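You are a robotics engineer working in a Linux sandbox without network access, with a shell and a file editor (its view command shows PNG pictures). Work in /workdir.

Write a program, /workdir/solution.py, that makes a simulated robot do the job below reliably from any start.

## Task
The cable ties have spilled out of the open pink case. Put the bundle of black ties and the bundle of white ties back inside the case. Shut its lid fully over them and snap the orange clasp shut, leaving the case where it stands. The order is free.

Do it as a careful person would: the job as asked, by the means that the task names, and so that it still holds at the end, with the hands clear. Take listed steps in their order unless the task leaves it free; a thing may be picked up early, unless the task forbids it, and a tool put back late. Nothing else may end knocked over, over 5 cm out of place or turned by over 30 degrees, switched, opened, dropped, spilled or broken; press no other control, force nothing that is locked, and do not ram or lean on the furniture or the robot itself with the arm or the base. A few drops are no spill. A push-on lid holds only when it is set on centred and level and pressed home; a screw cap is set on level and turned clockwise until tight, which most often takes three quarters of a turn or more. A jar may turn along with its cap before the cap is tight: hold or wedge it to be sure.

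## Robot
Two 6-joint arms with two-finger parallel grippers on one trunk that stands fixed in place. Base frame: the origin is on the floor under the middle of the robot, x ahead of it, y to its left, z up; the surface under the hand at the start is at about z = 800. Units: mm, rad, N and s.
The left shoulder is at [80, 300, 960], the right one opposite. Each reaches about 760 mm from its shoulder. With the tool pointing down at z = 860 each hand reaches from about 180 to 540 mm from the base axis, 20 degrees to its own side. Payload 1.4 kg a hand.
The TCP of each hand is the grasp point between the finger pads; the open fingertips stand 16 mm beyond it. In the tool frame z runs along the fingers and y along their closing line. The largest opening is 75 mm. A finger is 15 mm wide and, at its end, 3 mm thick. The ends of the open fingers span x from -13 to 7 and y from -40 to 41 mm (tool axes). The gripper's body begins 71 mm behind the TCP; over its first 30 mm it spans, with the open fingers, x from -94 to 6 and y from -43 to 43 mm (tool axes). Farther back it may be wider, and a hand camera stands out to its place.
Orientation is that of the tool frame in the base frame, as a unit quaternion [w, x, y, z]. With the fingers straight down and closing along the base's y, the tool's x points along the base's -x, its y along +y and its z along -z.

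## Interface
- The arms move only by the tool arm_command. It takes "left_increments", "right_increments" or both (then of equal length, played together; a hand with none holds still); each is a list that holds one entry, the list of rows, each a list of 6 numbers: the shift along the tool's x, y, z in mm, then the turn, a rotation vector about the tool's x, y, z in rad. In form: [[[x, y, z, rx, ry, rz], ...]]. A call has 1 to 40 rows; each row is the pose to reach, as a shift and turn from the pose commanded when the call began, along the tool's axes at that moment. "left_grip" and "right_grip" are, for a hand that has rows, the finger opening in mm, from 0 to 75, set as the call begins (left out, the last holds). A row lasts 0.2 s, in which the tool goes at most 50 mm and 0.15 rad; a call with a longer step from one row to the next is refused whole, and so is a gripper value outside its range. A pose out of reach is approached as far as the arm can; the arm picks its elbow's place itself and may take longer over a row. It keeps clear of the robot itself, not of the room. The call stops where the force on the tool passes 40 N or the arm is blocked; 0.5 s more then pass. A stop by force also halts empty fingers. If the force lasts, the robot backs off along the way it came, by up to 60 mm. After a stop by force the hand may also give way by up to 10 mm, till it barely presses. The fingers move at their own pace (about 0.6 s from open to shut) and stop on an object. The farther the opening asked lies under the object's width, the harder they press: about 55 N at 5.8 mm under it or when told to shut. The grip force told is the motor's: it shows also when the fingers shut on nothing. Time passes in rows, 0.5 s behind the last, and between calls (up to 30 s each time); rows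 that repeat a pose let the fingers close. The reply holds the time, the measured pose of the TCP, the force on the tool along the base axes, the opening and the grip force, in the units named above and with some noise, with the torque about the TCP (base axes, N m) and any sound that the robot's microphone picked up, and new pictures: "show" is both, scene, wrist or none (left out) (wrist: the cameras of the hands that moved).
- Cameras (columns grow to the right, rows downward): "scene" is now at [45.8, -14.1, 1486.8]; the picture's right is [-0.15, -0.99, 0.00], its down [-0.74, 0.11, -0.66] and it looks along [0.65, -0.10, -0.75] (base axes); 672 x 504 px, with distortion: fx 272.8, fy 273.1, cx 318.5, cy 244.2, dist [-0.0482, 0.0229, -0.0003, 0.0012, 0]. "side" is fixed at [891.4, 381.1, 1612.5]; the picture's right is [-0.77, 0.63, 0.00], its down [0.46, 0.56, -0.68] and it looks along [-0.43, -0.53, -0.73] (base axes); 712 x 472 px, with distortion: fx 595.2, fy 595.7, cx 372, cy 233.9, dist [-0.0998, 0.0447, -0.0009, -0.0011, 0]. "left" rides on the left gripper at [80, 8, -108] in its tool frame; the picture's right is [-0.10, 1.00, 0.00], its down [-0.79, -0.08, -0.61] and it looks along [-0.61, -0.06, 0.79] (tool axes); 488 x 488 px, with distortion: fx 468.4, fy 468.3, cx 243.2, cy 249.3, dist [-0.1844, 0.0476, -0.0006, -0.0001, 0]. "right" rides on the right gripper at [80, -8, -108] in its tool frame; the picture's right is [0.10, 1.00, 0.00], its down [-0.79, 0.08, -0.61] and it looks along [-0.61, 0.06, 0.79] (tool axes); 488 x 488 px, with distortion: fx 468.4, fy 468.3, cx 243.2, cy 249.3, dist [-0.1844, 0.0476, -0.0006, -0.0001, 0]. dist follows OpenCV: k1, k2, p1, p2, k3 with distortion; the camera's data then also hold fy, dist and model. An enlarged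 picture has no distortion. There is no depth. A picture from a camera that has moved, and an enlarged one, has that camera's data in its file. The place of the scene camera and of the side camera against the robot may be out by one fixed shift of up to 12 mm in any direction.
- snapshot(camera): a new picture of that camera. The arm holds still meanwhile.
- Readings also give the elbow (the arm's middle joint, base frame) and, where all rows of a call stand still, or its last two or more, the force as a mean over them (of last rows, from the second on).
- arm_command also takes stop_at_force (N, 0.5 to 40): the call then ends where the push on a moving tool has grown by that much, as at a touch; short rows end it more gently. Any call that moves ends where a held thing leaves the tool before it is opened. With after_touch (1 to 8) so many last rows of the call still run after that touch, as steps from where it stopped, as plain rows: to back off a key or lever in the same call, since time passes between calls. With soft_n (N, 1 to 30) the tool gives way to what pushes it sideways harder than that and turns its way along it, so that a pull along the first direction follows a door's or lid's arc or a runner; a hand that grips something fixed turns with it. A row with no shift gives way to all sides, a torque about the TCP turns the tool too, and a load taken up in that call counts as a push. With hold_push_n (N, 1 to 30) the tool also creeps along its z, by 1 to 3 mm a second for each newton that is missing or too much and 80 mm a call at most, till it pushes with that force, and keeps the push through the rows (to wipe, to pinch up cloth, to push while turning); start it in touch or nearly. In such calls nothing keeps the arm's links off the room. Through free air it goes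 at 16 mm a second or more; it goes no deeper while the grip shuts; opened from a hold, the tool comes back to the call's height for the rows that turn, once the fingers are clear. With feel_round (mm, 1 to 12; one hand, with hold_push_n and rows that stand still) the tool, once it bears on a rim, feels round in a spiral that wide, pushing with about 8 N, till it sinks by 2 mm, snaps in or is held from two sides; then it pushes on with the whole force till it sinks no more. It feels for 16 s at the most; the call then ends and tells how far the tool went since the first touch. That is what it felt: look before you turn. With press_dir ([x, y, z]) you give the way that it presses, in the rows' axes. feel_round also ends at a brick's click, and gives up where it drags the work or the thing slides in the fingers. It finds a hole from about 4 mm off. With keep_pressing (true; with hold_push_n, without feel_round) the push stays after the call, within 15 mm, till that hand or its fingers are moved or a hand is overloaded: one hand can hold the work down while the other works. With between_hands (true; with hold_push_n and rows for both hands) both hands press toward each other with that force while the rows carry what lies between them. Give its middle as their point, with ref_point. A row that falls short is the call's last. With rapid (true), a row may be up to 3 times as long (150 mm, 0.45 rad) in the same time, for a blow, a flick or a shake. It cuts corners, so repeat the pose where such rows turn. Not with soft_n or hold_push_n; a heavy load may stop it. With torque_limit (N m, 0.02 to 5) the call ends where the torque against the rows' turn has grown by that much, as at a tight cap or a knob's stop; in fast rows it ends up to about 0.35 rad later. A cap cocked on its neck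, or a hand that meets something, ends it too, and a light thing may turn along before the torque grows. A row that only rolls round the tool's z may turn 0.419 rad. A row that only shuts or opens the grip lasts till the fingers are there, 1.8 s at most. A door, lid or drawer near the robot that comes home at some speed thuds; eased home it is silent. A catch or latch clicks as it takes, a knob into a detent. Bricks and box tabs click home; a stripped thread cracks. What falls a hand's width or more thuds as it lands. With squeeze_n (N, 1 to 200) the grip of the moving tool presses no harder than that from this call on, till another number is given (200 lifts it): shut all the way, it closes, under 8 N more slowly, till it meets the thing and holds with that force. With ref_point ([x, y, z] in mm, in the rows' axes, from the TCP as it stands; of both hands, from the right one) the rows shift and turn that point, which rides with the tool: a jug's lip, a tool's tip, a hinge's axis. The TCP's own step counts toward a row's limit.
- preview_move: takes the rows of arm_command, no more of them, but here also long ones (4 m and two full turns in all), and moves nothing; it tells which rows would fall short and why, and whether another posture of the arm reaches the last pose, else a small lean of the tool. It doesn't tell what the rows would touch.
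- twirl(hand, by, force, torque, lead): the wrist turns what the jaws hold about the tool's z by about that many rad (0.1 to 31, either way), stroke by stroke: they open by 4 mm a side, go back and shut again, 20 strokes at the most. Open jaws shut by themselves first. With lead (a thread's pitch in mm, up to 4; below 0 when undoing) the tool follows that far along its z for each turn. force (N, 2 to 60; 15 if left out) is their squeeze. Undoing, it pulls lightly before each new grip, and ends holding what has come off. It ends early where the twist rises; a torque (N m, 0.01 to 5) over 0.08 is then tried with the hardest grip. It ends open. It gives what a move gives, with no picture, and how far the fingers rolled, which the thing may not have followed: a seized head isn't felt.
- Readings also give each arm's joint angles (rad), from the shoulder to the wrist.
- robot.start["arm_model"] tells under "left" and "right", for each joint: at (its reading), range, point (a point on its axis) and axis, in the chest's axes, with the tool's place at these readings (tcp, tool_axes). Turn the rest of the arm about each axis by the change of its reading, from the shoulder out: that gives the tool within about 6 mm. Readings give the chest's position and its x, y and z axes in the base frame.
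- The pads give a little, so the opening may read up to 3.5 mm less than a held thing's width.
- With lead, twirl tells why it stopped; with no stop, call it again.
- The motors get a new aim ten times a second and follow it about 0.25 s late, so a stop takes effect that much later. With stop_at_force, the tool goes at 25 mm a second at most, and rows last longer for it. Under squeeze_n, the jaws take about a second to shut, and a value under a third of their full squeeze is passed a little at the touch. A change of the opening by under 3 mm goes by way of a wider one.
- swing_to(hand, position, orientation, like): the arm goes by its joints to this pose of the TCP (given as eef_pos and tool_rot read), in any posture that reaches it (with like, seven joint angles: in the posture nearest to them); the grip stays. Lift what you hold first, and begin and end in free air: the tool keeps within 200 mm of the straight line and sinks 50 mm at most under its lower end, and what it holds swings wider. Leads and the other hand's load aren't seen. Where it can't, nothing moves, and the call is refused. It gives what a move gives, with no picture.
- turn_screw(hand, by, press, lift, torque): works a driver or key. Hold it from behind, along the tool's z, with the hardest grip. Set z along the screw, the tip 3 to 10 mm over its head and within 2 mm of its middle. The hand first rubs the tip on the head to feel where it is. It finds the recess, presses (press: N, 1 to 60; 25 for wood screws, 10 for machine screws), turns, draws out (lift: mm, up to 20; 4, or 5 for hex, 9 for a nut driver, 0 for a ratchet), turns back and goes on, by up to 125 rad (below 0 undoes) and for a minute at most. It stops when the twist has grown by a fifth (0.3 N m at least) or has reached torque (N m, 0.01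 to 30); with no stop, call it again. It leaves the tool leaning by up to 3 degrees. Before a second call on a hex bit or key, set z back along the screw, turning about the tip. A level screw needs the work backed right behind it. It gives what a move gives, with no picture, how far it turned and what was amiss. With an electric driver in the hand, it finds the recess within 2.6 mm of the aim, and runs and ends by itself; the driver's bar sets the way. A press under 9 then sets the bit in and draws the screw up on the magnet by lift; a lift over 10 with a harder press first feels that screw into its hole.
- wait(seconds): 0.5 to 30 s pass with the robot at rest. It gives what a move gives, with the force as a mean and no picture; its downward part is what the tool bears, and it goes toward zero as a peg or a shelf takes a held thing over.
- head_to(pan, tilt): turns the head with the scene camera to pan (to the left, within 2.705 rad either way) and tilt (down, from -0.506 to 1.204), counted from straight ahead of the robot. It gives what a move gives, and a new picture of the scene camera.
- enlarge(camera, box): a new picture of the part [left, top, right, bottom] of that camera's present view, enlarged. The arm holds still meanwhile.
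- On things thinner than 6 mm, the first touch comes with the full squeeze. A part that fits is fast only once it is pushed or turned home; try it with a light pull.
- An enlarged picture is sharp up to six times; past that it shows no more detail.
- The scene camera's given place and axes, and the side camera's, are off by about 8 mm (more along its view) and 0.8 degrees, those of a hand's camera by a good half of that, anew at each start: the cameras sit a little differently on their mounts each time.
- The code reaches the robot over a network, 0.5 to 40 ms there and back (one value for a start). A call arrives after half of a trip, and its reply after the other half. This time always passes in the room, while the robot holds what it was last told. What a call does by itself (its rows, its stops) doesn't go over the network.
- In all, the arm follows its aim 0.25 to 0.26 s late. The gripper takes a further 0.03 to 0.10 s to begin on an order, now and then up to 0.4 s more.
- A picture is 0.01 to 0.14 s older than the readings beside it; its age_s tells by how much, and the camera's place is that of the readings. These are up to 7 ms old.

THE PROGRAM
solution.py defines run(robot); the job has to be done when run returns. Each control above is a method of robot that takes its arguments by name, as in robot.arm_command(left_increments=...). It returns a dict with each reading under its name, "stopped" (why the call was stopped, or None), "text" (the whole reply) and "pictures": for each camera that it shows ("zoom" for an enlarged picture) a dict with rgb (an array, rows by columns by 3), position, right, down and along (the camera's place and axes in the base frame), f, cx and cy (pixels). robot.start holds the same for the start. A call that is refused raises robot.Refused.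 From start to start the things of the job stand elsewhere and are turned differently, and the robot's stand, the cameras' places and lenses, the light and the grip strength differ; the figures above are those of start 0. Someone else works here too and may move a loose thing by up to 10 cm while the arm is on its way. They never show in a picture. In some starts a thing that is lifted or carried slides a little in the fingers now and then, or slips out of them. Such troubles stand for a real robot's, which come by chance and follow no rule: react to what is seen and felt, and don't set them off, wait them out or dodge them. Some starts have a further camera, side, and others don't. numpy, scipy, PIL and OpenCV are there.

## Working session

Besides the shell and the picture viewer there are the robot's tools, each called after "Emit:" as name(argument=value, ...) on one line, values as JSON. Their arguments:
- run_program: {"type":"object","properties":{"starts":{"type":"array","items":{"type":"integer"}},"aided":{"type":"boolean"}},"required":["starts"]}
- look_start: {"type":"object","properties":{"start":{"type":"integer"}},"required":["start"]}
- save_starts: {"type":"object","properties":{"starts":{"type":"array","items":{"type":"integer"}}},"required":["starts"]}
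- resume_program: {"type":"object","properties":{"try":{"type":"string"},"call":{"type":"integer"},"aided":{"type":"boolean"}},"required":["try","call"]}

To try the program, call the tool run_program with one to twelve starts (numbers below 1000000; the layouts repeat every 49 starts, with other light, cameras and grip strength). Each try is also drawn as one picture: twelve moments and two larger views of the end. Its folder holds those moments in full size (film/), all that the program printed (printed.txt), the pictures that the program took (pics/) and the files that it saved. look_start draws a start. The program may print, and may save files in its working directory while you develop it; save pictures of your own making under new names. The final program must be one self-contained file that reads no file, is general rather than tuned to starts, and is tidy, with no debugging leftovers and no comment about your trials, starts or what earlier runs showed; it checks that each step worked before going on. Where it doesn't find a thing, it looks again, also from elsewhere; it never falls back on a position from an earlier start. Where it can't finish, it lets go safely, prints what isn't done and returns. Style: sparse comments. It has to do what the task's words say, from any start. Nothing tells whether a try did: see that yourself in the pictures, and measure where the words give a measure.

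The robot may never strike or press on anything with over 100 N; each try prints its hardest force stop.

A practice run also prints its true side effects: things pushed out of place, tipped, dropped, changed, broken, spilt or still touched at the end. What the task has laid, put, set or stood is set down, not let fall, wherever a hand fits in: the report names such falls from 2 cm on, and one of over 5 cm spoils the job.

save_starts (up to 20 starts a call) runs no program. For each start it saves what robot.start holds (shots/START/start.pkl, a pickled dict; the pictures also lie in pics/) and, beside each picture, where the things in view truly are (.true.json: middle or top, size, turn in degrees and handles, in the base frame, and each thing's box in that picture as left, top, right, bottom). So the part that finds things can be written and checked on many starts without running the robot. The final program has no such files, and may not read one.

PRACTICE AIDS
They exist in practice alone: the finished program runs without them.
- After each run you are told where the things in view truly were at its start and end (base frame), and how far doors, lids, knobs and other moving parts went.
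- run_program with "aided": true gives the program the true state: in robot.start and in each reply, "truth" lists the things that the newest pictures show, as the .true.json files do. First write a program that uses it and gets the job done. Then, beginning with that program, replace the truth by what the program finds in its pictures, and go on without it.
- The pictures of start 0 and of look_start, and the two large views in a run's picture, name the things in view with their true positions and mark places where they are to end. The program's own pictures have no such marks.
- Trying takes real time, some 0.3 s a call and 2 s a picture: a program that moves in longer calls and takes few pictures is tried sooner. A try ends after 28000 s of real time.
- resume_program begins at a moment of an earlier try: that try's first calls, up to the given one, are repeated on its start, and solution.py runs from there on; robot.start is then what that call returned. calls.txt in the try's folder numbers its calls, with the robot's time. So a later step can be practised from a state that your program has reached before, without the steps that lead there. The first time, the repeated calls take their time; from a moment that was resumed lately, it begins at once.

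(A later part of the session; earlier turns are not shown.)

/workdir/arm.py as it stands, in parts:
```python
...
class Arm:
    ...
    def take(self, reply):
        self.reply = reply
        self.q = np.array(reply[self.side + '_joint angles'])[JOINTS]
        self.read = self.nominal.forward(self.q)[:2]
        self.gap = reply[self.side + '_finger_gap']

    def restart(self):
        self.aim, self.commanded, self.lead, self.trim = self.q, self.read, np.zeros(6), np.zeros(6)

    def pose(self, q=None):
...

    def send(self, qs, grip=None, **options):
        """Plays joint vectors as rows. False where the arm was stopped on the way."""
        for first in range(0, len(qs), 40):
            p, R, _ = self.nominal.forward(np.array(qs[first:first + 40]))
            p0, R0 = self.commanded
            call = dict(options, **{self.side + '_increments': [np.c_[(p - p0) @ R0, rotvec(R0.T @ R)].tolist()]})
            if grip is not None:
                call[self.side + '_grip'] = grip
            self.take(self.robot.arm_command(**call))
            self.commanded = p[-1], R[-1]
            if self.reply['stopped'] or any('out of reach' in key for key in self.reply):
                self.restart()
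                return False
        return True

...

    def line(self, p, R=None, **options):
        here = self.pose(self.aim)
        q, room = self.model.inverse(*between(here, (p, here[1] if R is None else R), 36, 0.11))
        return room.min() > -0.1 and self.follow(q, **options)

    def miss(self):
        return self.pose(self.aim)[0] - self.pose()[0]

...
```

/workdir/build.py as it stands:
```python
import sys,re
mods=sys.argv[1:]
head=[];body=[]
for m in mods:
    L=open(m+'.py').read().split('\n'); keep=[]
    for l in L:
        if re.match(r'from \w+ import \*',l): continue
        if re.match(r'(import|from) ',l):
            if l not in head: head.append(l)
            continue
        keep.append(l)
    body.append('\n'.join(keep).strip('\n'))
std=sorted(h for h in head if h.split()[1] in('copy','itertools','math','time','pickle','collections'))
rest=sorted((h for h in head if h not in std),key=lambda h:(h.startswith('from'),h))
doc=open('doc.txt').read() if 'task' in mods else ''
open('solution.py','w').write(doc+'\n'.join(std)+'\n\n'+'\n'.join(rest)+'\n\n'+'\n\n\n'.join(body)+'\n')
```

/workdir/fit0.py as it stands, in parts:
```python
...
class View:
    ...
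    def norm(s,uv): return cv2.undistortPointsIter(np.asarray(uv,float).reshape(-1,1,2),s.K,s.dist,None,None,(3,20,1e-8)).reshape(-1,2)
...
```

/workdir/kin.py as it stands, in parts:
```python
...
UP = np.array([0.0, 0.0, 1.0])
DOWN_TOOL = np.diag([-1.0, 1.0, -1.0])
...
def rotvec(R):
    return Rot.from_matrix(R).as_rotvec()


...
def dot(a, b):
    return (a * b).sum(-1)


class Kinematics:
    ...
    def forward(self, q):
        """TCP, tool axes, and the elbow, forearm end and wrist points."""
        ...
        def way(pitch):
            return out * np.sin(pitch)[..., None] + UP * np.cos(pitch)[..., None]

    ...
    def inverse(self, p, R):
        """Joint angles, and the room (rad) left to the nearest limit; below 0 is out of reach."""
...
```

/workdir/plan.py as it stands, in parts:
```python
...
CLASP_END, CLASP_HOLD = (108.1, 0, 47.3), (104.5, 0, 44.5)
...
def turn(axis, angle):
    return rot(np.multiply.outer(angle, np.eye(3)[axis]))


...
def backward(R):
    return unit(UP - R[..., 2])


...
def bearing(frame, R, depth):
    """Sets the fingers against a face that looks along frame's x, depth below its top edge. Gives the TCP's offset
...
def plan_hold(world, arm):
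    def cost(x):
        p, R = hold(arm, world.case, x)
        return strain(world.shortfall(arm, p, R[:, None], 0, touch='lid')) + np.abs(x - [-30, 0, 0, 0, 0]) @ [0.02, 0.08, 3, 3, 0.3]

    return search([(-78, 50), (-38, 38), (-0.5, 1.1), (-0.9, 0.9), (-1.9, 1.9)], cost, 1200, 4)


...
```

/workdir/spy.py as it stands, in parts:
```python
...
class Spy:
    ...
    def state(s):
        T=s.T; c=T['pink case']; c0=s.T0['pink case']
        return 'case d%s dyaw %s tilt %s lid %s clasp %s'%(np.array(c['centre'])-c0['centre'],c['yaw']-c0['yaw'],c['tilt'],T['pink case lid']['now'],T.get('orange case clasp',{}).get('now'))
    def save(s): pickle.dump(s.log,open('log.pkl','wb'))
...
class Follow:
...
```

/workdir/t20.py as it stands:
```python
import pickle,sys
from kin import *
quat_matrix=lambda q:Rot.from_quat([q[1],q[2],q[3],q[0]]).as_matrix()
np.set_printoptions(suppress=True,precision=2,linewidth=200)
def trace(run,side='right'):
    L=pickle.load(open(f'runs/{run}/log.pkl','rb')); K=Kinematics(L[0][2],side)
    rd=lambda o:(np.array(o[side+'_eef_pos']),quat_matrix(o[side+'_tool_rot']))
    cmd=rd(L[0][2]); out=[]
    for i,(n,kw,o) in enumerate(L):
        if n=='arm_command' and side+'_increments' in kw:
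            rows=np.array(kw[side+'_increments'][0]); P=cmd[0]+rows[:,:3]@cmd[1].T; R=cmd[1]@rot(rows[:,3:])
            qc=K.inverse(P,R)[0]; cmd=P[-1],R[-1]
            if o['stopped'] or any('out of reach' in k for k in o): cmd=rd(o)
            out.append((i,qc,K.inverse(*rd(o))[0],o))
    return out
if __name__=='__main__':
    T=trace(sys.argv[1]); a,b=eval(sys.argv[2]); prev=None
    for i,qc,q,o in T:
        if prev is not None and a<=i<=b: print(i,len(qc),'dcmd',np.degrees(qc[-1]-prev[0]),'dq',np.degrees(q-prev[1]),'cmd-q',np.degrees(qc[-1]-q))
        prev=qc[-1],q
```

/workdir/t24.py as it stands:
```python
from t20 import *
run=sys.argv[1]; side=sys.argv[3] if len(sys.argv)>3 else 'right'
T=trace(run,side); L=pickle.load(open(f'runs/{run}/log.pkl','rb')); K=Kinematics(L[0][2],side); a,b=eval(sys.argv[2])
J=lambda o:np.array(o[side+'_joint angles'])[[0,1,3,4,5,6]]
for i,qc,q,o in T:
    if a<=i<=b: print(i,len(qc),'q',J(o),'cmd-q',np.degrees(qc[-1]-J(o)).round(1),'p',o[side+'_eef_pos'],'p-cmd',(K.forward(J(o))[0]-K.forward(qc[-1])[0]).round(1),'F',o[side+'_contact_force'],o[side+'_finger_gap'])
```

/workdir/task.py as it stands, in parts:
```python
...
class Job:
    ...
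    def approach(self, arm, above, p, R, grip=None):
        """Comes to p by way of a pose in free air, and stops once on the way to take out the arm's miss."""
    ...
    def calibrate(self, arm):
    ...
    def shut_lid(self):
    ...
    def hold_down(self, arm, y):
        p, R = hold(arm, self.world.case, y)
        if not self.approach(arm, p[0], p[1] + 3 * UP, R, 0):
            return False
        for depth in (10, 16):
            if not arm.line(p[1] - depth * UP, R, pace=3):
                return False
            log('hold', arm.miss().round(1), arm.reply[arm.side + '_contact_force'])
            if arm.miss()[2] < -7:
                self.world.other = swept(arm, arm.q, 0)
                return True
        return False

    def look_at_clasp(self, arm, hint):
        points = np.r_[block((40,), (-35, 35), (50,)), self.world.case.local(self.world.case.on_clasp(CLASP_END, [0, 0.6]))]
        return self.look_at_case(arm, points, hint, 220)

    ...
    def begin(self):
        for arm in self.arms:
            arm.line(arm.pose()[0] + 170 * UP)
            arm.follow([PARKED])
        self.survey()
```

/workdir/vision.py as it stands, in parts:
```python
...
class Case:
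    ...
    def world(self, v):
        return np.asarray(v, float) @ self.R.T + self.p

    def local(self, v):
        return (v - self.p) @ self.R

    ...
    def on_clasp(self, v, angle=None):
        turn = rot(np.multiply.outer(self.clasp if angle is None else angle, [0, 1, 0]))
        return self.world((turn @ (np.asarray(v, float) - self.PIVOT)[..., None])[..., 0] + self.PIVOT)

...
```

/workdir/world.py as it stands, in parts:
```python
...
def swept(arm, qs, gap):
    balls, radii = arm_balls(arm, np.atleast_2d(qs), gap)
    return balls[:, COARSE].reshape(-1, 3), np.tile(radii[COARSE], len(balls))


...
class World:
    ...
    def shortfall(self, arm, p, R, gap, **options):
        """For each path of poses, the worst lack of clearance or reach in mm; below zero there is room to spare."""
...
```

Emit:
run_program(starts=[47,44], aided=true)

```text
start 47: the program ran to its end; ended at 118 s after 50 calls; force stops 0; side effects: none; picture: runs/020_start47/film.png
truly, at the start (base frame, mm): black cable tie bundle middle [354.0, 138.0, 806.0], turned -9.0 degrees; pink case middle [433.0, -98.0, 818.0], turned 9.0 degrees; white cable tie bundle middle [629.0, 35.0, 806.0], turned 53.0 degrees; pink case lid middle [421.0, -16.0, 889.0], turned to 110.0 degrees (shut 0.0, open 110.0); orange case clasp middle [544.0, -81.0, 815.0], turned to 70.0 degrees (shut 0.0, open 70.0); green pen middle [342.0, 257.0, 804.0], turned -110.0 degrees; wound stator middle [420.0, -429.0, 824.0], turned 178.0 degrees; wound stator middle [464.0, -430.0, 861.0], turned -92.0 degrees; wound stator middle [508.0, -429.0, 898.0], turned 179.0 degrees; wound stator middle [508.0, -430.0, 824.0], turned -89.0 degrees; wound stator middle [552.0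, -429.0, 861.0], turned 179.0 degrees; wound stator middle [552.0, -431.0, 935.0], turned 180.0 degrees; slotted stator middle [372.0, 500.0, 836.0], turned -149.0 degrees; wound stator middle [419.0, -521.0, 861.0], turned -88.0 degrees; wound stator middle [375.0, -522.0, 824.0], turned 179.0 degrees; tally book middle [594.0, 223.0, 804.0], turned -172.0 degrees
truly, at the end (base frame, mm): black cable tie bundle middle [354.0, 138.0, 806.0], turned -9.0 degrees; pink case middle [432.0, -99.0, 818.0], turned 10.0 degrees; white cable tie bundle middle [629.0, 35.0, 806.0], turned 53.0 degrees; pink case lid middle [433.0, -99.0, 841.0], turned to -0.0 degrees (shut 0.0, open 110.0); orange case clasp middle [535.0, -81.0, 829.0], turned to 0.0 degrees (shut 0.0, open 70.0); slotted stator middle [372.0, 500.0, 836.0], turned -149.0 degrees; wound stator middle [419.0, -521.0, 861.0], turned -88.0 degrees; wound stator middle [463.0, -522.0, 898.0], turned -180.0 degrees; wound stator middle [375.0, -522.0, 824.0], turned 179.0 degrees; wound stator middle [422.0, -613.0, 898.0], turned 179.0 degrees; wound stator middle [507.0, -521.0, 935.0], turned 179.0 degrees; wound stator middle [379.0, -614.0, 861.0], turned 179.0 degrees; wound stator middle [464.0, -430.0, 861.0], turned -92.0 degrees; wound stator middle [420.0, -429.0, 824.0], turned 178.0 degrees; wound stator middle [466.0, -615.0, 935.0], turned 178.0 degrees; wound stator middle [508.0, -429.0, 898.0], turned 179.0 degrees
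truly, parts that move: pink case lid turns from 0 (shut) to 110 (open) degrees: 110 at the start, -0 to 110 on the way, -0 at the end; orange case clasp turns from 0 (shut) to 70 (open) degrees: 70 at the start, -0 to 70 on the way, 0 at the end; black-grip vice lever turns from 0 (shut) to 100 (open) degrees: 0 at the start, 0 to 0 on the way, 0 at the end
#4 survey white [615.  22. 806.] 0.75
#4 survey black [341. 127. 806.] 0.87
#4 plan_lid right [-44.87  24.45   0.15   0.1    0.1   -0.02] 0.8
#6 look case 764 0.95 [0.3 0.  0. ] [110.   71.1]
#8 look case 1072 0.99 [-0.1  0.5  0. ] [109.7  69.8]
#11 survey white [615.  22. 806.] 0.75
#11 survey black [341. 127. 806.] 0.87
#11 lid 109.96855312323402
#11 plan_lid right [-44.91  24.18   0.28   0.1   -0.     0.02] 1.0
   # 15 None {'heard': 'thud'}
#20 survey white [614.  23. 806.] 0.88
#20 survey black [339. 128. 806.] 0.87
#20 lid -0.49908661829954376
#20 case d[ 0. -2.  0.] dyaw 1.0 tilt 0 lid -0.0 clasp 70.0
#20 share [(87, 'right', False), (13, 'right', True), (69, 'left', False), (11, 'left', True)]
#22 look case 624 1.0 [0.2 0.1 0. ] [-0.  68.8]
#24 look case 640 0.99 [0.9 0.9 0. ] [-0.2 71.3]
#29 hold [  0.4  -0.7 -12.6] [5.1, 1.1, 9.8]
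#31 look case 244 1.0 [-1.6 -7.6  0. ] [-0.7 71.2]
#31 clasp 71.22491390477771 case d[ 0. -1.  0.] dyaw 1.0 tilt 0 lid -0.0 clasp 70.0
#31 hook [12.    0.85 -0.46 -0.95] 11 1.4247398873097408
#37    [5.  0.5 0.3] [ 8.97 -4.82 -1.  ] case d[ 0. -1.  0.] dyaw 1.0 tilt 0 lid -0.0 clasp 70.0
#38    [ 4.6  1.7 -4.7] [ 8.64 -4.37 -1.9 ] case d[ 0. -1.  0.] dyaw 1.0 tilt 0 lid -0.0 clasp 67.9
#39    [ 6.8  2.4 -5.5] [ 8.16 -4.19 -2.3 ] case d[ 0. -1.  0.] dyaw 1.0 tilt 0 lid -0.0 clasp 57.2
#40    [ 8.8  2.6 -3.1] [ 8.36 -3.51 -0.6 ] case d[ 0. -1.  0.] dyaw 1.0 tilt 0 lid -0.0 clasp 43.2
#41    [10.3  2.  -1.9] [ 6.54 -2.22 -0.1 ] case d[ 0. -1.  0.] dyaw 1.0 tilt 0 lid -0.0 clasp 31.3
#42    [9.9 2.8 2. ] [ 9.78 -3.53 -0.5 ] case d[ 0. -1.  0.] dyaw 1.0 tilt 0 lid -0.0 clasp 13.6
#43    [9.9 1.1 1.5] [ 3.41 -0.22 -2.1 ] case d[ 0. -1.  0.] dyaw 1.0 tilt 0 lid -0.0 clasp -0.0
#47 look case 268 1.0 [-0.4  2.7  0. ] [-0.8  0. ]
#47 clasp 0.0 case d[-1. -1.  0.] dyaw 1.0 tilt 0 lid -0.0 clasp 0.0
#50 case d[-1. -1.  0.] dyaw 1.0 tilt 0 lid -0.0 clasp 0.0

start 44: the program crashed; ended at 146 s after 64 calls; force stops 0; side effects: stator e4 is still touched; tie case lid is still touched; picture: runs/020_start44/film.png
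truly, at the start (base frame, mm): black cable tie bundle middle [361.0, 3.0, 806.0], turned 26.0 degrees; pink case middle [623.0, -175.0, 818.0], turned -13.0 degrees; white cable tie bundle middle [647.0, 5.0, 806.0], turned -119.0 degrees; pink case lid middle [642.0, -95.0, 889.0], turned to 110.0 degrees (shut 0.0, open 110.0); orange case clasp middle [733.0, -200.0, 815.0], turned to 70.0 degrees (shut 0.0, open 70.0); wound stator middle [370.0, -329.0, 824.0], turned 178.0 degrees; wound stator middle [414.0, -330.0, 861.0], turned -92.0 degrees; wound stator middle [325.0, -422.0, 824.0], turned 179.0 degrees; wound stator middle [369.0, -421.0, 861.0], turned -88.0 degrees; wound stator middle [458.0, -329.0, 898.0], turned 179.0 degrees; green pen middle [292.0, 208.0, 804.0], turned -110.0 degrees; wound stator middle [413.0, -422.0, 898.0], turned -180.0 degrees; wound stator middle [458.0, -330.0, 824.0], turned -89.0 degrees; wound stator middle [413.0, -422.0, 824.0], turned 179.0 degrees; wound stator middle [457.0, -423.0, 861.0], turned 178.0 degrees; wound stator middle [502.0, -329.0, 861.0], turned 179.0 degrees
truly, at the end (base frame, mm): black cable tie bundle middle [361.0, 3.0, 806.0], turned 26.0 degrees; pink case middle [608.0, -177.0, 818.0], turned -14.0 degrees; white cable tie bundle middle [647.0, 5.0, 806.0], turned -119.0 degrees; pink case lid middle [609.0, -178.0, 841.0], turned to -0.0 degrees (shut 0.0, open 110.0); orange case clasp middle [717.0, -204.0, 815.0], turned to 69.4 degrees (shut 0.0, open 70.0); wound stator middle [678.0, -330.0, 861.0], turned -92.0 degrees; wound stator middle [722.0, -330.0, 824.0], turned -90.0 degrees; wound stator middle [722.0, -330.0, 898.0], turned 178.0 degrees; wound stator middle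 [766.0, -330.0, 861.0], turned -180.0 degrees; wound stator middle [634.0, -330.0, 824.0], turned -89.0 degrees; wound stator middle [633.0, -330.0, 898.0], turned -91.0 degrees; wound stator middle [676.0, -333.0, 935.0], turned -179.0 degrees; wound stator middle [766.0, -331.0, 935.0], turned -180.0 degrees; wound stator middle [810.0, -330.0, 824.0], turned -91.0 degrees; wound stator middle [810.0, -330.0, 898.0], turned -88.0 degrees; wound stator middle [590.0, -329.0, 861.0], turned -179.0 degrees
truly, parts that move: pink case lid turns from 0 (shut) to 110 (open) degrees: 110 at the start, -0 to 110 on the way, -0 at the end; orange case clasp turns from 0 (shut) to 70 (open) degrees: 70 at the start, 69.4 to 70 on the way, 69.4 at the end; black-grip vice lever turns from 0 (shut) to 100 (open) degrees: 0 at the start, 0 to 0 on the way, 0 at the end; black-grip vice jaw slides from -14 (shut) to 2 (open) mm: -0 at the start, -0 to -0 on the way, -0 at the end
.72 -0.26  1.84] 25 2.2021645617574825
#55    [7.3 2.1 6.9] [10.8   4.38 -0.6 ] case d[-7. -2.  0.] dyaw 0.0 tilt 0 lid -0.0 clasp 70.0
#56    [6.7 1.9 1.1] [ 4.18  1.45 -0.9 ] case d[-8. -2.  0.] dyaw 0.0 tilt 0 lid -0.0 clasp 70.0
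#57    [ 4.7  1.  -1.8] [ 9.33  4.56 -1.2 ] case d[-10.  -2.   0.] dyaw 0.0 tilt 0 lid -0.0 clasp 70.0
#58    [ 2.6 -0.8 -5.8] [ 8.55  4.38 -1.3 ] case d[-10.  -2.   0.] dyaw 0.0 tilt 0 lid -0.0 clasp 70.0
#59    [ 2.6 -1.5 -8.4] [ 1.6   1.08 -0.9 ] case d[-11.  -2.   0.] dyaw 0.0 tilt 0 lid -0.0 clasp 70.0
#60    [ 1.9 -5.8 -9. ] [ 9.49  4.29 -1.3 ] case d[-13.  -2.   0.] dyaw -1.0 tilt 0 lid -0.0 clasp 69.4
#61    [ 2.7 -5.6 -9.2] [ 9.21  3.71 -0.6 ] case d[-15.  -2.   0.] dyaw -1.0 tilt 0 lid -0.0 clasp 69.4
Traceback (most recent call last):
  File "solution.py", line 1382, in run
    job.shut_clasp(); log(S.state())
    ~~~~~~~~~~~~~~^^
  File "solution.py", line 1276, in shut_clasp
    self.look_at_clasp(worker, hook(worker, world.case, x)[1][0])
    ~~~~~~~~~~~~~~~~~~^^^^^^^^^^^^^^^^^^^^^^^^^^^^^^^^^^^^^^^^^^^
  File "solution.py", line 1266, in look_at_clasp
    return self.look_at_case(arm, points, hint, 220)
           ~~~~~~~~~~~~~~~~~^^^^^^^^^^^^^^^^^^^^^^^^
  File "solution.py", line 1084, in look_at_case
    if not self.travel(arm, *pose, grip=75 if arm.looks < 2 else None):
           ~~~~~~~~~~~^^^^^^^^^^^^^^^^^^^^^^^^^^^^^^^^^^^^^^^^^^^^^^^^
  File "solution.py", line 1006, in travel
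    return room > -0.1 and arm.follow(plan_way(self.world, arm, q, max(arm.gap, grip or 0)), grip=grip)
                           ~~~~~~~~~~^^^^^^^^^^^^^^^^^^^^^^^^^^^^^^^^^^^^^^^^^^^^^^^^^^^^^^^^^^^^^^^^^^
  File "solution.py", line 466, in follow
    return self.send(rows, **options)
           ~~~~~~~~~^^^^^^^^^^^^^^^^^
  File "solution.py", line 447, in send
    self.take(self.robot.arm_command(**call))
              ~~~~~~~~~~~~~~~~~~~~~~^^^^^^^^
  File "solution.py", line 1310, in f
    o=getattr(s.r,name)(**kw); s.n+=1; s.note(o); s.log.append((name,kw,o)); s.o=o
Refused: row 1 steps farther than a row can; nothing moved
```

```bash
cd /workdir && head -42 runs/020_start44/printed.txt; python3 t24.py 020_start44 "(30,64)"
```

```text
#4 survey black [353.  17. 806.] 0.89
#4 survey white [637.  16. 806.] 0.87
#4 plan_lid right [-45.31  24.13   0.76   0.23   0.01  -0.29] 4.2
#6 look case 632 0.98 [ 0.1 -0.1  0. ] [109.9  70.8]
#8 look case 880 1.0 [-0.2  0.5  0. ] [109.9  69.6]
   # 12 None {'heard': 'thud'}
#16 survey black [351.  16. 806.] 0.89
#16 survey white [637.  15. 806.] 0.88
#16 lid 0.2704726263285149
#16 case d[ 0. -2.  0.] dyaw 1.0 tilt 0 lid -0.0 clasp 70.0
#16 share [(130, 'right', False), (26, 'right', True), (1048, 'left', False)]
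#18 look case 348 0.99 [ 0.  -0.1  0. ] [-0.8 69.3]
#20 look case 348 1.0 [1.5 1.6 0. ] [ 0.2 69.3]
#28 hold [ -1.9   4.1 -11.5] [4.8, -3.9, 2.3]
#30 look case 264 1.0 [ 0.7 -0.3  0. ] [-0.2 72.9]
#30 clasp 72.88680352271622 case d[ 0. -2.  0.] dyaw 1.0 tilt 0 lid -0.0 clasp 70.0
#30 hook [10.79  1.    0.1  -0.23] 30 2.289386021266866
#37    [ 4.7 -0.6  5.4] [14.43  5.14 -1.2 ] case d[-2. -2.  0.] dyaw 1.0 tilt 0 lid -0.0 clasp 70.0
#38    [ 5.1 -1.3  0.3] [ 6.    2.04 -1.2 ] case d[-2. -2.  0.] dyaw 1.0 tilt 0 lid -0.0 clasp 70.0
#39    [ 2.9 -2.3 -2.7] [ 7.83  2.55 -1.8 ] case d[-3. -2.  0.] dyaw 1.0 tilt 0 lid -0.0 clasp 70.0
#40    [ 2.1 -3.8 -5. ] [13.98  3.91 -1.7 ] case d[-4. -2.  0.] dyaw 1.0 tilt 0 lid -0.0 clasp 70.0
#41    [ 0.5 -2.5 -5.8] [ 9.01  1.38 -1.7 ] case d[-4. -2.  0.] dyaw 1.0 tilt 0 lid -0.0 clasp 70.0
#42    [ 0.2 -3.  -6.2] [ 9.34  1.76 -1.5 ] case d[-4. -2.  0.] dyaw 1.0 tilt 0 lid -0.0 clasp 70.0
#43    [ 0.4 -2.4 -4.9] [12.15  4.33 -1.5 ] case d[-5. -2.  0.] dyaw 1.0 tilt 0 lid -0.0 clasp 70.0
#47 look case 340 1.0 [-6.6 -4.   0. ] [-1.2 72.8]
#47 clasp 72.83418699150529 case d[-5. -2.  0.] dyaw 1.0 tilt 0 lid -0.0 clasp 70.0
#47 hook [12.    0.72 -0.26  1.84] 25 2.2021645617574825
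#55    [7.3 2.1 6.9] [10.8   4.38 -0.6 ] case d[-7. -2.  0.] dyaw 0.0 tilt 0 lid -0.0 clasp 70.0
#56    [6.7 1.9 1.1] [ 4.18  1.45 -0.9 ] case d[-8. -2.  0.] dyaw 0.0 tilt 0 lid -0.0 clasp 70.0
#57    [ 4.7  1.  -1.8] [ 9.33  4.56 -1.2 ] case d[-10.  -2.   0.] dyaw 0.0 tilt 0 lid -0.0 clasp 70.0
#58    [ 2.6 -0.8 -5.8] [ 8.55  4.38 -1.3 ] case d[-10.  -2.   0.] dyaw 0.0 tilt 0 lid -0.0 clasp 70.0
#59    [ 2.6 -1.5 -8.4] [ 1.6   1.08 -0.9 ] case d[-11.  -2.   0.] dyaw 0.0 tilt 0 lid -0.0 clasp 70.0
#60    [ 1.9 -5.8 -9. ] [ 9.49  4.29 -1.3 ] case d[-13.  -2.   0.] dyaw -1.0 tilt 0 lid -0.0 clasp 69.4
#61    [ 2.7 -5.6 -9.2] [ 9.21  3.71 -0.6 ] case d[-15.  -2.   0.] dyaw -1.0 tilt 0 lid -0.0 clasp 69.4
Traceback (most recent call last):
  File "solution.py", line 1382, in run
    job.shut_clasp(); log(S.state())
    ~~~~~~~~~~~~~~^^
31 23 q [ 0.12  1.13  0.83  0.16  1.42 -0.28] cmd-q [-0.2  1.1 -0.6 -0.3 -0.  -0.5] p [743.7, -208.5, 872.2] p-cmd [-1.7  2.3  7.5] F [-15.6, -2.0, 1.6] 0.3
32 3 q [ 0.12  1.26  0.67  0.19  1.43 -0.28] cmd-q [ 0.   0.7  0.   0.3  0.2 -0.1] p [758.3, -207.7, 846.5] p-cmd [2.3 0.3 9.4] F [6.2, 1.0, 0.3] 0.3
33 1 q [ 0.11  1.27  0.67  0.21  1.43 -0.28] cmd-q [-0.   0.4  0.4 -0.4  0.2 -0.1] p [756.0, -209.2, 840.1] p-cmd [0.8 1.  6.2] F [5.8, 0.7, 0.2] 0.3
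34 1 q [ 0.11  1.27  0.66  0.2   1.43 -0.28] cmd-q [-0.   0.2  0.4 -0.3  0.2 -0.1] p [758.1, -209.0, 842.5] p-cmd [1.  1.1 5. ] F [8.1, 1.1, 1.5] 0.3
35 4 q [ 0.12  1.33  0.59  0.21  1.43 -0.29] cmd-q [-0.   1.1 -0.9  0.5  0.2  0.2] p [762.2, -207.0, 833.5] p-cmd [0.7 1.2 7.8] F [-14.2, -2.1, 0.8] 0.3
36 1 q [ 0.11  1.33  0.59  0.21  1.43 -0.28] cmd-q [-0.   1.1 -0.9  0.7  0.3 -0. ] p [763.7, -208.0, 833.6] p-cmd [1.4 1.1 8.6] F [-2.8, -0.5, 1.3] 0.3
37 4 q [ 0.12  1.24  0.76  0.1   1.43 -0.28] cmd-q [ 0.2 -0.1 -0.1  1.5  0.3  0.3] p [757.2, -206.9, 837.3] p-cmd [ 3.7 -1.3  2.4] F [15.2, 1.9, -1.2] 0.3
38 3 q [ 0.12  1.23  0.78  0.1   1.43 -0.28] cmd-q [ 0.3 -0.9  0.6  1.3  0.4  0.4] p [755.2, -207.1, 837.5] p-cmd [ 4.  -2.  -2.8] F [6.3, 0.7, -1.2] 0.3
39 3 q [ 0.12  1.2   0.82  0.1   1.44 -0.28] cmd-q [ 0.3 -0.9  0.4  0.6  0.4  0.4] p [749.1, -207.1, 839.6] p-cmd [ 1.7 -2.5 -5.7] F [8.2, 0.8, -1.8] 0.3
40 3 q [ 0.12  1.17  0.88  0.09  1.44 -0.28] cmd-q [ 0.4 -1.1  0.6 -0.   0.5  0.5] p [743.0, -206.5, 842.4] p-cmd [ 0.7 -3.9 -8.1] F [14.5, 0.8, -1.7] 0.3
41 3 q [ 0.13  1.13  0.94  0.07  1.44 -0.28] cmd-q [ 0.2 -0.9  0.2  0.   0.4  0.4] p [736.0, -205.1, 845.6] p-cmd [-0.5 -2.2 -8.9] F [9.1, -0.6, -1.7] 0.3
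42 3 q [ 0.13  1.09  1.    0.05  1.44 -0.28] cmd-q [ 0.3 -0.9  0.2 -0.1  0.4  0.5] p [729.6, -203.2, 849.2] p-cmd [-0.8 -2.6 -9.2] F [9.5, -0.3, -1.5] 0.3
43 3 q [ 0.13  1.05  1.06  0.03  1.45 -0.28] cmd-q [ 0.3 -0.8  0.1  0.1  0.5  0.5] p [723.1, -201.6, 853.3] p-cmd [-0.4 -2.  -7.9] F [12.8, 1.6, -1.5] 0.3
44 3 q [ 0.13  1.09  0.93  0.11  1.45 -0.28] cmd-q [-0.2  0.9 -0.4  0.3 -0.3 -0.2] p [735.9, -203.1, 867.1] p-cmd [0.8 2.1 9. ] F [-9.0, -0.5, 0.7] 0.3
45 2 q [ 0.12  0.96  1.04  0.14  1.44 -0.28] cmd-q [-0.3 -1.   0.8 -0.  -0.6 -0.1] p [718.0, -210.4, 897.2] p-cmd [ 1.5  2.3 -6. ] F [10.7, 1.6, -1.3] 0.3
46 9 q [ 0.13  0.89  0.74  1.21  1.48 -0.01] cmd-q [-0.2 -1.3  0.7 -0.3  0.2  0.1] p [556.5, -222.2, 930.7] p-cmd [ 0.3  2.6 -8. ] F [-0.6, 0.5, -2.5] 0.3
48 21 q [0.14 1.16 0.76 0.48 1.81 1.8 ] cmd-q [-0.2  0.8 -0.2  0.2  0.2  0.5] p [738.5, -204.3, 861.9] p-cmd [0.6 3.4 8. ] F [8.9, 1.9, 0.3] 0.3
49 3 q [0.14 1.26 0.63 0.5  1.81 1.79] cmd-q [-0.5  0.8  0.4 -0.5 -0.2 -0. ] p [751.2, -202.5, 845.4] p-cmd [ 1.   5.3 11.3] F [-16.9, -0.8, 0.7] 0.3
50 1 q [0.14 1.27 0.64 0.49 1.81 1.79] cmd-q [-0.6  0.7  0.3  0.2  0.   0.1] p [749.0, -203.3, 838.8] p-cmd [ 2.   8.  11.2] F [-12.2, -0.1, 2.2] 0.3
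51 1 q [0.14 1.27 0.64 0.49 1.81 1.79] cmd-q [-0.8  0.9  0.3  0.2  0.2  0.1] p [749.1, -203.6, 839.2] p-cmd [ 2.4 10.5 13.6] F [-4.3, 1.5, 1.8] 0.3
52 1 q [0.13 1.27 0.64 0.49 1.81 1.79] cmd-q [-0.9  0.9  0.4  0.3  0.3  0.1] p [749.2, -203.9, 839.5] p-cmd [ 2.8 11.7 14.2] F [-1.3, 2.7, 1.8] 0.3
53 3 q [0.13 1.31 0.59 0.5  1.8  1.79] cmd-q [-1.   1.5 -0.6  0.7  0.3  0. ] p [752.9, -203.5, 831.1] p-cmd [ 2.1 12.8 15.8] F [-10.1, 0.3, 1.4] 0.3
54 1 q [0.13 1.32 0.58 0.5  1.8  1.79] cmd-q [-1.1  1.4  0.1  0.2  0.5  0. ] p [754.0, -204.0, 830.3] p-cmd [ 2.  15.8 17.1] F [-11.6, 0.2, 2.7] 0.3
55 4 q [0.13 1.24 0.75 0.38 1.81 1.8 ] cmd-q [-0.4 -0.2  0.9  2.2  0.6  0.3] p [751.2, -205.2, 832.6] p-cmd [ 8.4  8.2 10.6] F [11.5, 1.9, -0.6] 0.3
56 3 q [0.13 1.23 0.78 0.37 1.81 1.8 ] cmd-q [-0.4 -0.8  1.   2.3  0.8  0.2] p [748.1, -204.5, 833.3] p-cmd [7.8 8.2 4.8] F [4.4, 0.5, -0.9] 0.3
57 3 q [0.14 1.19 0.82 0.37 1.81 1.8 ] cmd-q [-0.4 -0.8  0.9  1.6  0.9  0.2] p [741.9, -204.3, 835.2] p-cmd [5.6 7.8 1.8] F [10.1, 2.4, -1.2] 0.3
58 3 q [0.14 1.16 0.88 0.36 1.8  1.81] cmd-q [-0.2 -0.8  0.3  1.5  1.1  0.3] p [735.5, -203.9, 837.6] p-cmd [ 3.2  6.4 -2.2] F [9.3, 2.4, -1.3] 0.3
59 3 q [0.14 1.13 0.92 0.36 1.81 1.81] cmd-q [-0.2 -1.3  1.   0.9  0.8  0.2] p [730.0, -204.7, 839.5] p-cmd [ 3.1  5.8 -4.8] F [1.8, 0.7, -0.9] 0.3
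60 3 q [0.14 1.09 0.98 0.35 1.82 1.81] cmd-q [-0.  -1.   0.8  0.2  0.4  0.3] p [722.1, -206.2, 842.4] p-cmd [ 1.6  1.7 -5.4] F [10.2, 2.1, -1.3] 0.3
61 3 q [0.14 1.05 1.04 0.33 1.83 1.82] cmd-q [-0.  -1.1  0.8  0.5  0.3  0.2] p [715.9, -205.0, 845.0] p-cmd [ 2.4  1.7 -5.7] F [9.8, 1.6, -0.6] 0.3
62 3 q [0.14 1.1  0.91 0.41 1.82 1.81] cmd-q [-0.5  0.8 -0.5  0.4 -0.1 -0.1] p [726.0, -207.4, 853.6] p-cmd [0.1 5.2 6.2] F [-9.2, -1.9, 0.1] 0.3
63 1 q [0.14 1.02 1.   0.44 1.81 1.81] cmd-q [-0.6 -2.4  1.2 -0.4  0.4 -0.1] p [708.3, -207.2, 861.4] p-cmd [ -1.1   7.7 -18.8] F [5.9, 1.9, -4.2] 0.3
```

View /workdir/runs/020_start44/film.png

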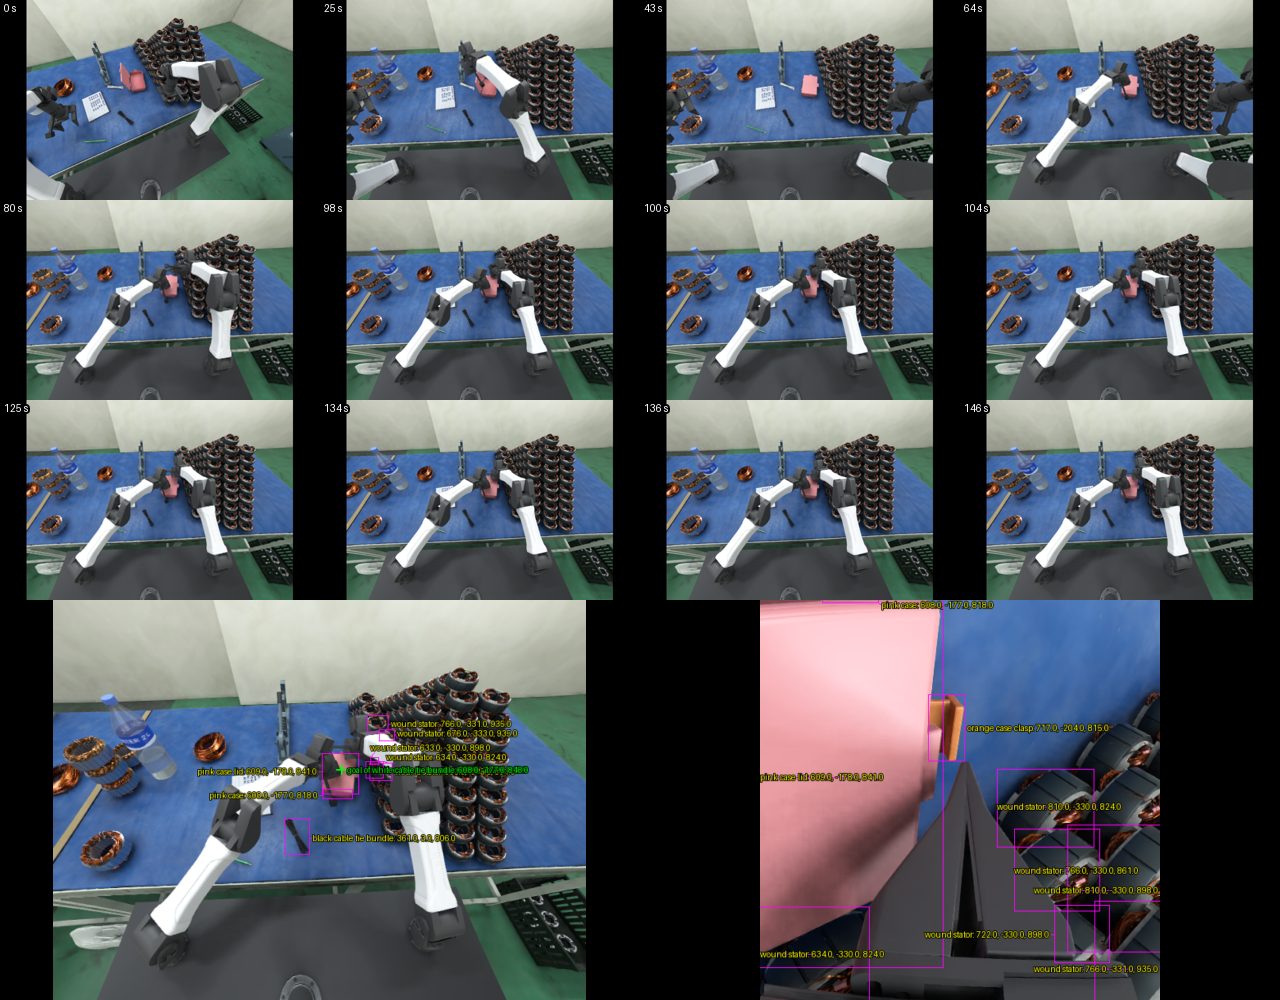

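```bash
cd /workdir && python3 - <<'EOF'
def sub(f,a,b,n=1):
    s=open(f).read(); assert s.count(a)>=1,(f,a); open(f,'w').write(s.replace(a,b) if n==0 else s.replace(a,b,n))
sub('arm.py',"""        self.aim, self.commanded, self.lead, self.trim = self.q, self.read, np.zeros(6), np.zeros(6)
""","""        self.aim, self.sent, self.lead, self.trim = self.q, self.q, np.zeros(6), np.zeros(6)
""")
s=open('arm.py').read()
a=s.index("    def send("); b=s.index("    def line(")
s=s[:a]+'''    def steps(self, a, b, shift, turn):
        """Joint vectors from a to b, without a, between which the tool moves no more than shift and turn."""
        p, R, _ = self.nominal.forward(np.linspace(a, b, 9))
        shifts = np.linalg.norm(np.diff(p, axis=0), axis=1) / shift
        turns = np.linalg.norm(rotvec(R[:-1].swapaxes(1, 2) @ R[1:]), axis=1) / turn
        return np.linspace(a, b, 1 + int(np.ceil(8 * max(*shifts, *turns, 0.01))))[1:]

    def send(self, qs, grip=None, **options):
        """Plays joint vectors as rows. False where the arm was stopped on the way."""
        qs = np.concatenate([self.steps(a, b, 47, 0.14) for a, b in zip([self.sent, *qs], qs)])
        for part in np.split(qs, range(40, len(qs), 40)):
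            (p0, R0, _), (p, R, _) = self.nominal.forward(self.sent), self.nominal.forward(part)
            call = dict(options, **{self.side + '_increments': [np.c_[(p - p0) @ R0, rotvec(R0.T @ R)].tolist()]})
            if grip is not None:
                call[self.side + '_grip'] = grip
            self.take(self.robot.arm_command(**call))
            self.sent = part[-1]
            if self.reply['stopped'] or any('out of reach' in key for key in self.reply):
                self.restart()
                return False
        return True

    def follow(self, path, pace=34, **options):
        """Goes through joint vectors, each joint sent a little ahead to make up for its friction."""
        rows = []
        for q in path:
            for step in self.steps(self.aim, q, pace, min(pace / 200, 0.11)):
                self.lead = np.clip(self.lead + np.clip(2.3 * (step - self.aim), -self.PLAY, self.PLAY), -self.PLAY, self.PLAY)
                self.aim = step
                rows.append(step + self.lead + self.trim)
        return self.send(rows, **options)

'''+s[b:]
open('arm.py','w').write(s)
sub('task.py',"for depth in (10, 16):","for depth in (16, 22):")
sub('task.py',"arm.miss()[2] < -7","arm.miss()[2] < -13")
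EOF
cat > exp8.py <<'EOF'
SPY=[]
def log(*a): print('#%d'%SPY[0].n,*a)
def ladder(S,job,rolls):
    w=job.world; arm,holder=job.arms
    job.calibrate(arm); job.calibrate(holder)
    Rs=[w.case.R@turn(1,b)@turn(2,r)@DOWN_TOOL for r in rolls for b in(-.8,-.3)]
    w.other=swept(arm,np.array([arm.model.inverse(w.case.world([x,0,40]),R)[0] for R in Rs for x in(110,)]),0)
    y,c=plan_hold(w,holder); w.other=None; log('hold',y,c)
    job.hold_down(holder,y)
    job.look_at_clasp(arm,Rs[1])
    now=Follow(S,w.case)
    def peek(): arm.follow([arm.aim],show='both'); w.case=now()
    peek()
    for step in range(5):
        a0=w.case.clasp
        if a0<.1: break
        for beta in np.radians([-60,-53,-46,-39,-32,-25,-18]):
            c=w.case; a0=c.clasp
            R=c.R@turn(1,beta+(0 if rolls[0]==0 else .18))@turn(2,rolls[0])@DOWN_TOOL
            end=max(a0-.35,0) if a0>.5 else 0
            angles=np.r_[a0,a0,np.linspace(a0,end,4)]; fr=c.R@turn(1,angles)
            offset,off,ov=bearing(fr,R,9.)
            p=c.on_clasp(CLASP_END,angles)+offset+9.3*np.maximum(-dot(off,fr[...,0]),0)[...,None]*off-np.outer([-7,-7,4,5,6,7],c.R[:,0]); p[0]+=40*backward(R)
            o=w.other; w.other=None; lack=w.shortfall(arm,p[None,1:3],R[None,None],0,touch='clasp')[0]; w.other=o
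            if lack>4: continue
            job.approach(arm,p[0],p[1],R,0); E=[]
            for k in range(2,6): arm.line(p[k],R,pace=3); E.append(c.R.T@-arm.miss())
            arm.line(p[-1]+12*off[-1],pace=6); arm.line(p[-1]+12*off[-1]+30*UP); peek()
            log('a0 %.0f beta %.0f over %.2f'%(np.degrees(a0),np.degrees(beta),ov[0]),'-> %.1f'%np.degrees(w.case.clasp),'slid',c.local(w.case.p).round(0),'miss xz',np.array(E)[:,[0,2]].round(0).ravel())
            if a0-w.case.clasp>.1: break
def run(robot):
    S=Spy(robot); SPY.append(S); job=Job(S)
    try:
        job.begin()
        job.shut_lid(); log(S.state())
        ladder(S,job,[0] if S.T0['pink case']['centre'][0]%2==0 else [1.57])
    finally: S.save()
EOF
python3 build.py kin vision arm world plan task spy exp8
```

```text
(no output)
```

Emit:
run_program(starts=[47,32], aided=true)

```text
start 47: the program ran to its end; ended at 113 s after 67 calls; force stops 0; side effects: tie case lid is still touched; picture: runs/021_start47/film.png
truly, at the start (base frame, mm): black cable tie bundle middle [354.0, 138.0, 806.0], turned -9.0 degrees; pink case middle [433.0, -98.0, 818.0], turned 9.0 degrees; white cable tie bundle middle [629.0, 35.0, 806.0], turned 53.0 degrees; pink case lid middle [421.0, -16.0, 889.0], turned to 110.0 degrees (shut 0.0, open 110.0); orange case clasp middle [544.0, -81.0, 815.0], turned to 70.0 degrees (shut 0.0, open 70.0); green pen middle [342.0, 257.0, 804.0], turned -110.0 degrees; wound stator middle [420.0, -429.0, 824.0], turned 178.0 degrees; wound stator middle [464.0, -430.0, 861.0], turned -92.0 degrees; wound stator middle [508.0, -429.0, 898.0], turned 179.0 degrees; wound stator middle [508.0, -430.0, 824.0], turned -89.0 degrees; wound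 stator middle [552.0, -429.0, 861.0], turned 179.0 degrees; wound stator middle [552.0, -431.0, 935.0], turned 180.0 degrees; slotted stator middle [372.0, 500.0, 836.0], turned -149.0 degrees; wound stator middle [419.0, -521.0, 861.0], turned -88.0 degrees; wound stator middle [375.0, -522.0, 824.0], turned 179.0 degrees; tally book middle [594.0, 223.0, 804.0], turned -172.0 degrees
truly, at the end (base frame, mm): black cable tie bundle middle [354.0, 138.0, 806.0], turned -9.0 degrees; pink case middle [432.0, -102.0, 818.0], turned 9.0 degrees; white cable tie bundle middle [629.0, 35.0, 806.0], turned 53.0 degrees; pink case lid middle [433.0, -102.0, 841.0], turned to -0.0 degrees (shut 0.0, open 110.0); orange case clasp middle [535.0, -85.0, 829.0], turned to 0.0 degrees (shut 0.0, open 70.0); black-grip vice lever middle [808.0, -50.0, 930.0], turned to 0.0 degrees (shut 0.0, open 100.0); tally book middle [594.0, 223.0, 804.0], turned -172.0 degrees; wound stator middle [420.0, -429.0, 824.0], turned 178.0 degrees; wound stator middle [464.0, -430.0, 861.0], turned -92.0 degrees; wound stator middle [508.0, -429.0, 898.0], turned 179.0 degrees; wound stator middle [552.0, -429.0, 861.0], turned 179.0 degrees; wound stator middle [552.0, -431.0, 935.0], turned 180.0 degrees; wound stator middle [596.0, -429.0, 898.0], turned -88.0 degrees; wound stator middle [508.0, -430.0, 824.0], turned -89.0 degrees; wound stator middle [596.0, -429.0, 824.0], turned -90.0 degrees; wound stator middle [640.0, -429.0, 861.0], turned -179.0 degrees
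truly, parts that move: pink case lid turns from 0 (shut) to 110 (open) degrees: 110 at the start, -0 to 110 on the way, -0 at the end; orange case clasp turns from 0 (shut) to 70 (open) degrees: 70 at the start, -0 to 70 on the way, 0 at the end; black-grip vice lever turns from 0 (shut) to 100 (open) degrees: 0 at the start, 0 to 0 on the way, 0 at the end
#4 survey black [340. 128. 806.] 0.87
#4 survey white [615.  22. 806.] 0.76
#4 plan_lid right [-44.25  24.84   0.17   0.11  -0.01   0.07] 0.8
#6 look case 716 0.95 [0.3 0.  0. ] [110.2  71.2]
#8 look case 968 0.99 [-0.1  0.5  0. ] [109.8  69.6]
#11 survey black [340. 128. 806.] 0.87
#11 survey white [615.  22. 806.] 0.76
#11 lid 109.89400400861149
#11 plan_lid right [-44.91  24.18   0.28   0.1   -0.     0.02] 1.0
   # 15 None {'heard': 'thud'}
#20 survey black [340. 128. 806.] 0.87
#20 survey white [615.  23. 806.] 0.88
#20 lid -0.5030109698579932
#20 case d[ 0. -1.  0.] dyaw 0.0 tilt 0 lid -0.0 clasp 70.0
#22 look case 624 1.0 [0.2 0.1 0. ] [-0.1 70.4]
#24 look case 644 0.99 [1.1 1.  0. ] [-0.2 70.9]
#24 hold [-73.08   0.45   1.1   -0.01   1.89] 4.7936413326370175
#31 hold [ -4.5   6.6 -18.2] [-0.6, 2.7, 4.1]
#33 look case 388 0.99 [ 2.6 -3.   0. ] [ 0.1 69.3]
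#45 a0 70 beta -46 over 2.02 -> 42.9 slid [-1. -1.  0.] miss xz [7. 3. 7. 2. 7. 3. 7. 4.]
#56 a0 43 beta -60 over 1.79 -> 14.0 slid [0. 0. 0.] miss xz [5. 5. 5. 5. 6. 5. 6. 4.]
#67 a0 14 beta -60 over 1.29 -> 0.0 slid [-1. -1.  0.] miss xz [4. 3. 5. 4. 5. 4. 5. 4.]

start 32: the program ran to its end; ended at 96 s after 52 calls; force stops 0; side effects: tie case lid is still touched; picture: runs/021_start32/film.png
truly, at the start (base frame, mm): black cable tie bundle middle [348.0, 35.0, 806.0], turned -178.0 degrees; pink case middle [486.0, -182.0, 818.0], turned -1.0 degrees; white cable tie bundle middle [702.0, -54.0, 806.0], turned 80.0 degrees; pink case lid middle [488.0, -99.0, 889.0], turned to 110.0 degrees (shut 0.0, open 110.0); orange case clasp middle [598.0, -184.0, 815.0], turned to 70.0 degrees (shut 0.0, open 70.0); wound stator middle [420.0, -329.0, 824.0], turned 178.0 degrees; wound stator middle [464.0, -330.0, 861.0], turned -92.0 degrees; wound stator middle [508.0, -329.0, 898.0], turned 179.0 degrees; green pen middle [342.0, 223.0, 804.0], turned -110.0 degrees; wound stator middle [419.0, -421.0, 861.0], turned -88.0 degrees; wound stator middle [508.0, -330.0, 824.0], turned -89.0 degrees; wound stator middle [375.0, -422.0, 824.0], turned 179.0 degrees; wound stator middle [463.0, -422.0, 898.0], turned -180.0 degrees; wound stator middle [463.0, -422.0, 824.0], turned 179.0 degrees; wound stator middle [552.0, -329.0, 861.0], turned 179.0 degrees; wound stator middle [552.0, -331.0, 935.0], turned 180.0 degrees
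truly, at the end (base frame, mm): black cable tie bundle middle [348.0, 35.0, 806.0], turned -178.0 degrees; pink case middle [490.0, -188.0, 818.0], turned 0.0 degrees; white cable tie bundle middle [702.0, -54.0, 806.0], turned 80.0 degrees; pink case lid middle [490.0, -189.0, 841.0], turned to -0.0 degrees (shut 0.0, open 110.0); orange case clasp middle [594.0, -189.0, 829.0], turned to 1.8 degrees (shut 0.0, open 70.0); wound stator middle [596.0, -329.0, 898.0], turned -88.0 degrees; wound stator middle [640.0, -329.0, 861.0], turned -179.0 degrees; wound stator middle [552.0, -329.0, 861.0], turned 179.0 degrees; wound stator middle [596.0, -329.0, 824.0], turned -90.0 degrees; wound stator middle [640.0, -330.0, 935.0], turned -179.0 degrees; wound stator middle [552.0, -331.0, 935.0], turned 180.0 degrees; wound stator middle [684.0, -329.0, 898.0], turned -92.0 degrees; wound stator middle [420.0, -329.0, 824.0], turned 178.0 degrees; wound stator middle [508.0, -329.0, 898.0], turned 179.0 degrees; wound stator middle [464.0, -330.0, 861.0], turned -92.0 degrees; wound stator middle [684.0, -330.0, 824.0], turned -89.0 degrees
truly, parts that move: pink case lid turns from 0 (shut) to 110 (open) degrees: 110 at the start, -0 to 110 on the way, -0 at the end; orange case clasp turns from 0 (shut) to 70 (open) degrees: 70 at the start, 1.8 to 70 on the way, 1.8 at the end
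#4 survey black [340.  37. 806.] 0.9
#4 survey white [695. -52. 806.] 0.67
#4 plan_lid right [-45.25  23.93   0.22   0.1   -0.01   0.18] 0.9
#6 look case 796 1.0 [ 0. -0.  0.] [110.   73.1]
#8 look case 908 0.99 [0.3 0.6 0. ] [109.8  70.1]
   # 12 None {'heard': 'thud'}
#17 survey black [340.  37. 806.] 0.9
#17 survey white [695. -51. 806.] 0.78
#17 lid -0.22479185678929606
#17 case d[0. 0. 0.] dyaw 0.0 tilt 0 lid -0.0 clasp 70.0
#19 look case 448 1.0 [0.2 0.  0. ] [-0.6 71.3]
#21 look case 364 0.98 [ 0.1 -0.1  0. ] [ 0.2 70.4]
#21 hold [-78.    12.31   0.58  -0.01  -1.65] 4.2168598706508575
#26 hold [ -3.5   6.  -15.3] [-1.0, 0.4, 5.1]
#28 look case 356 1.0 [ 3.6 -6.3  0. ] [-0.3 71.3]
#41 a0 70 beta -39 over 1.90 -> 35.6 slid [0. 0. 0.] miss xz [7. 4. 7. 3. 6. 3. 8. 5.]
#52 a0 36 beta -46 over 1.42 -> 1.8 slid [-0. -1.  0.] miss xz [6. 4. 6. 5. 6. 5. 7. 5.]
```

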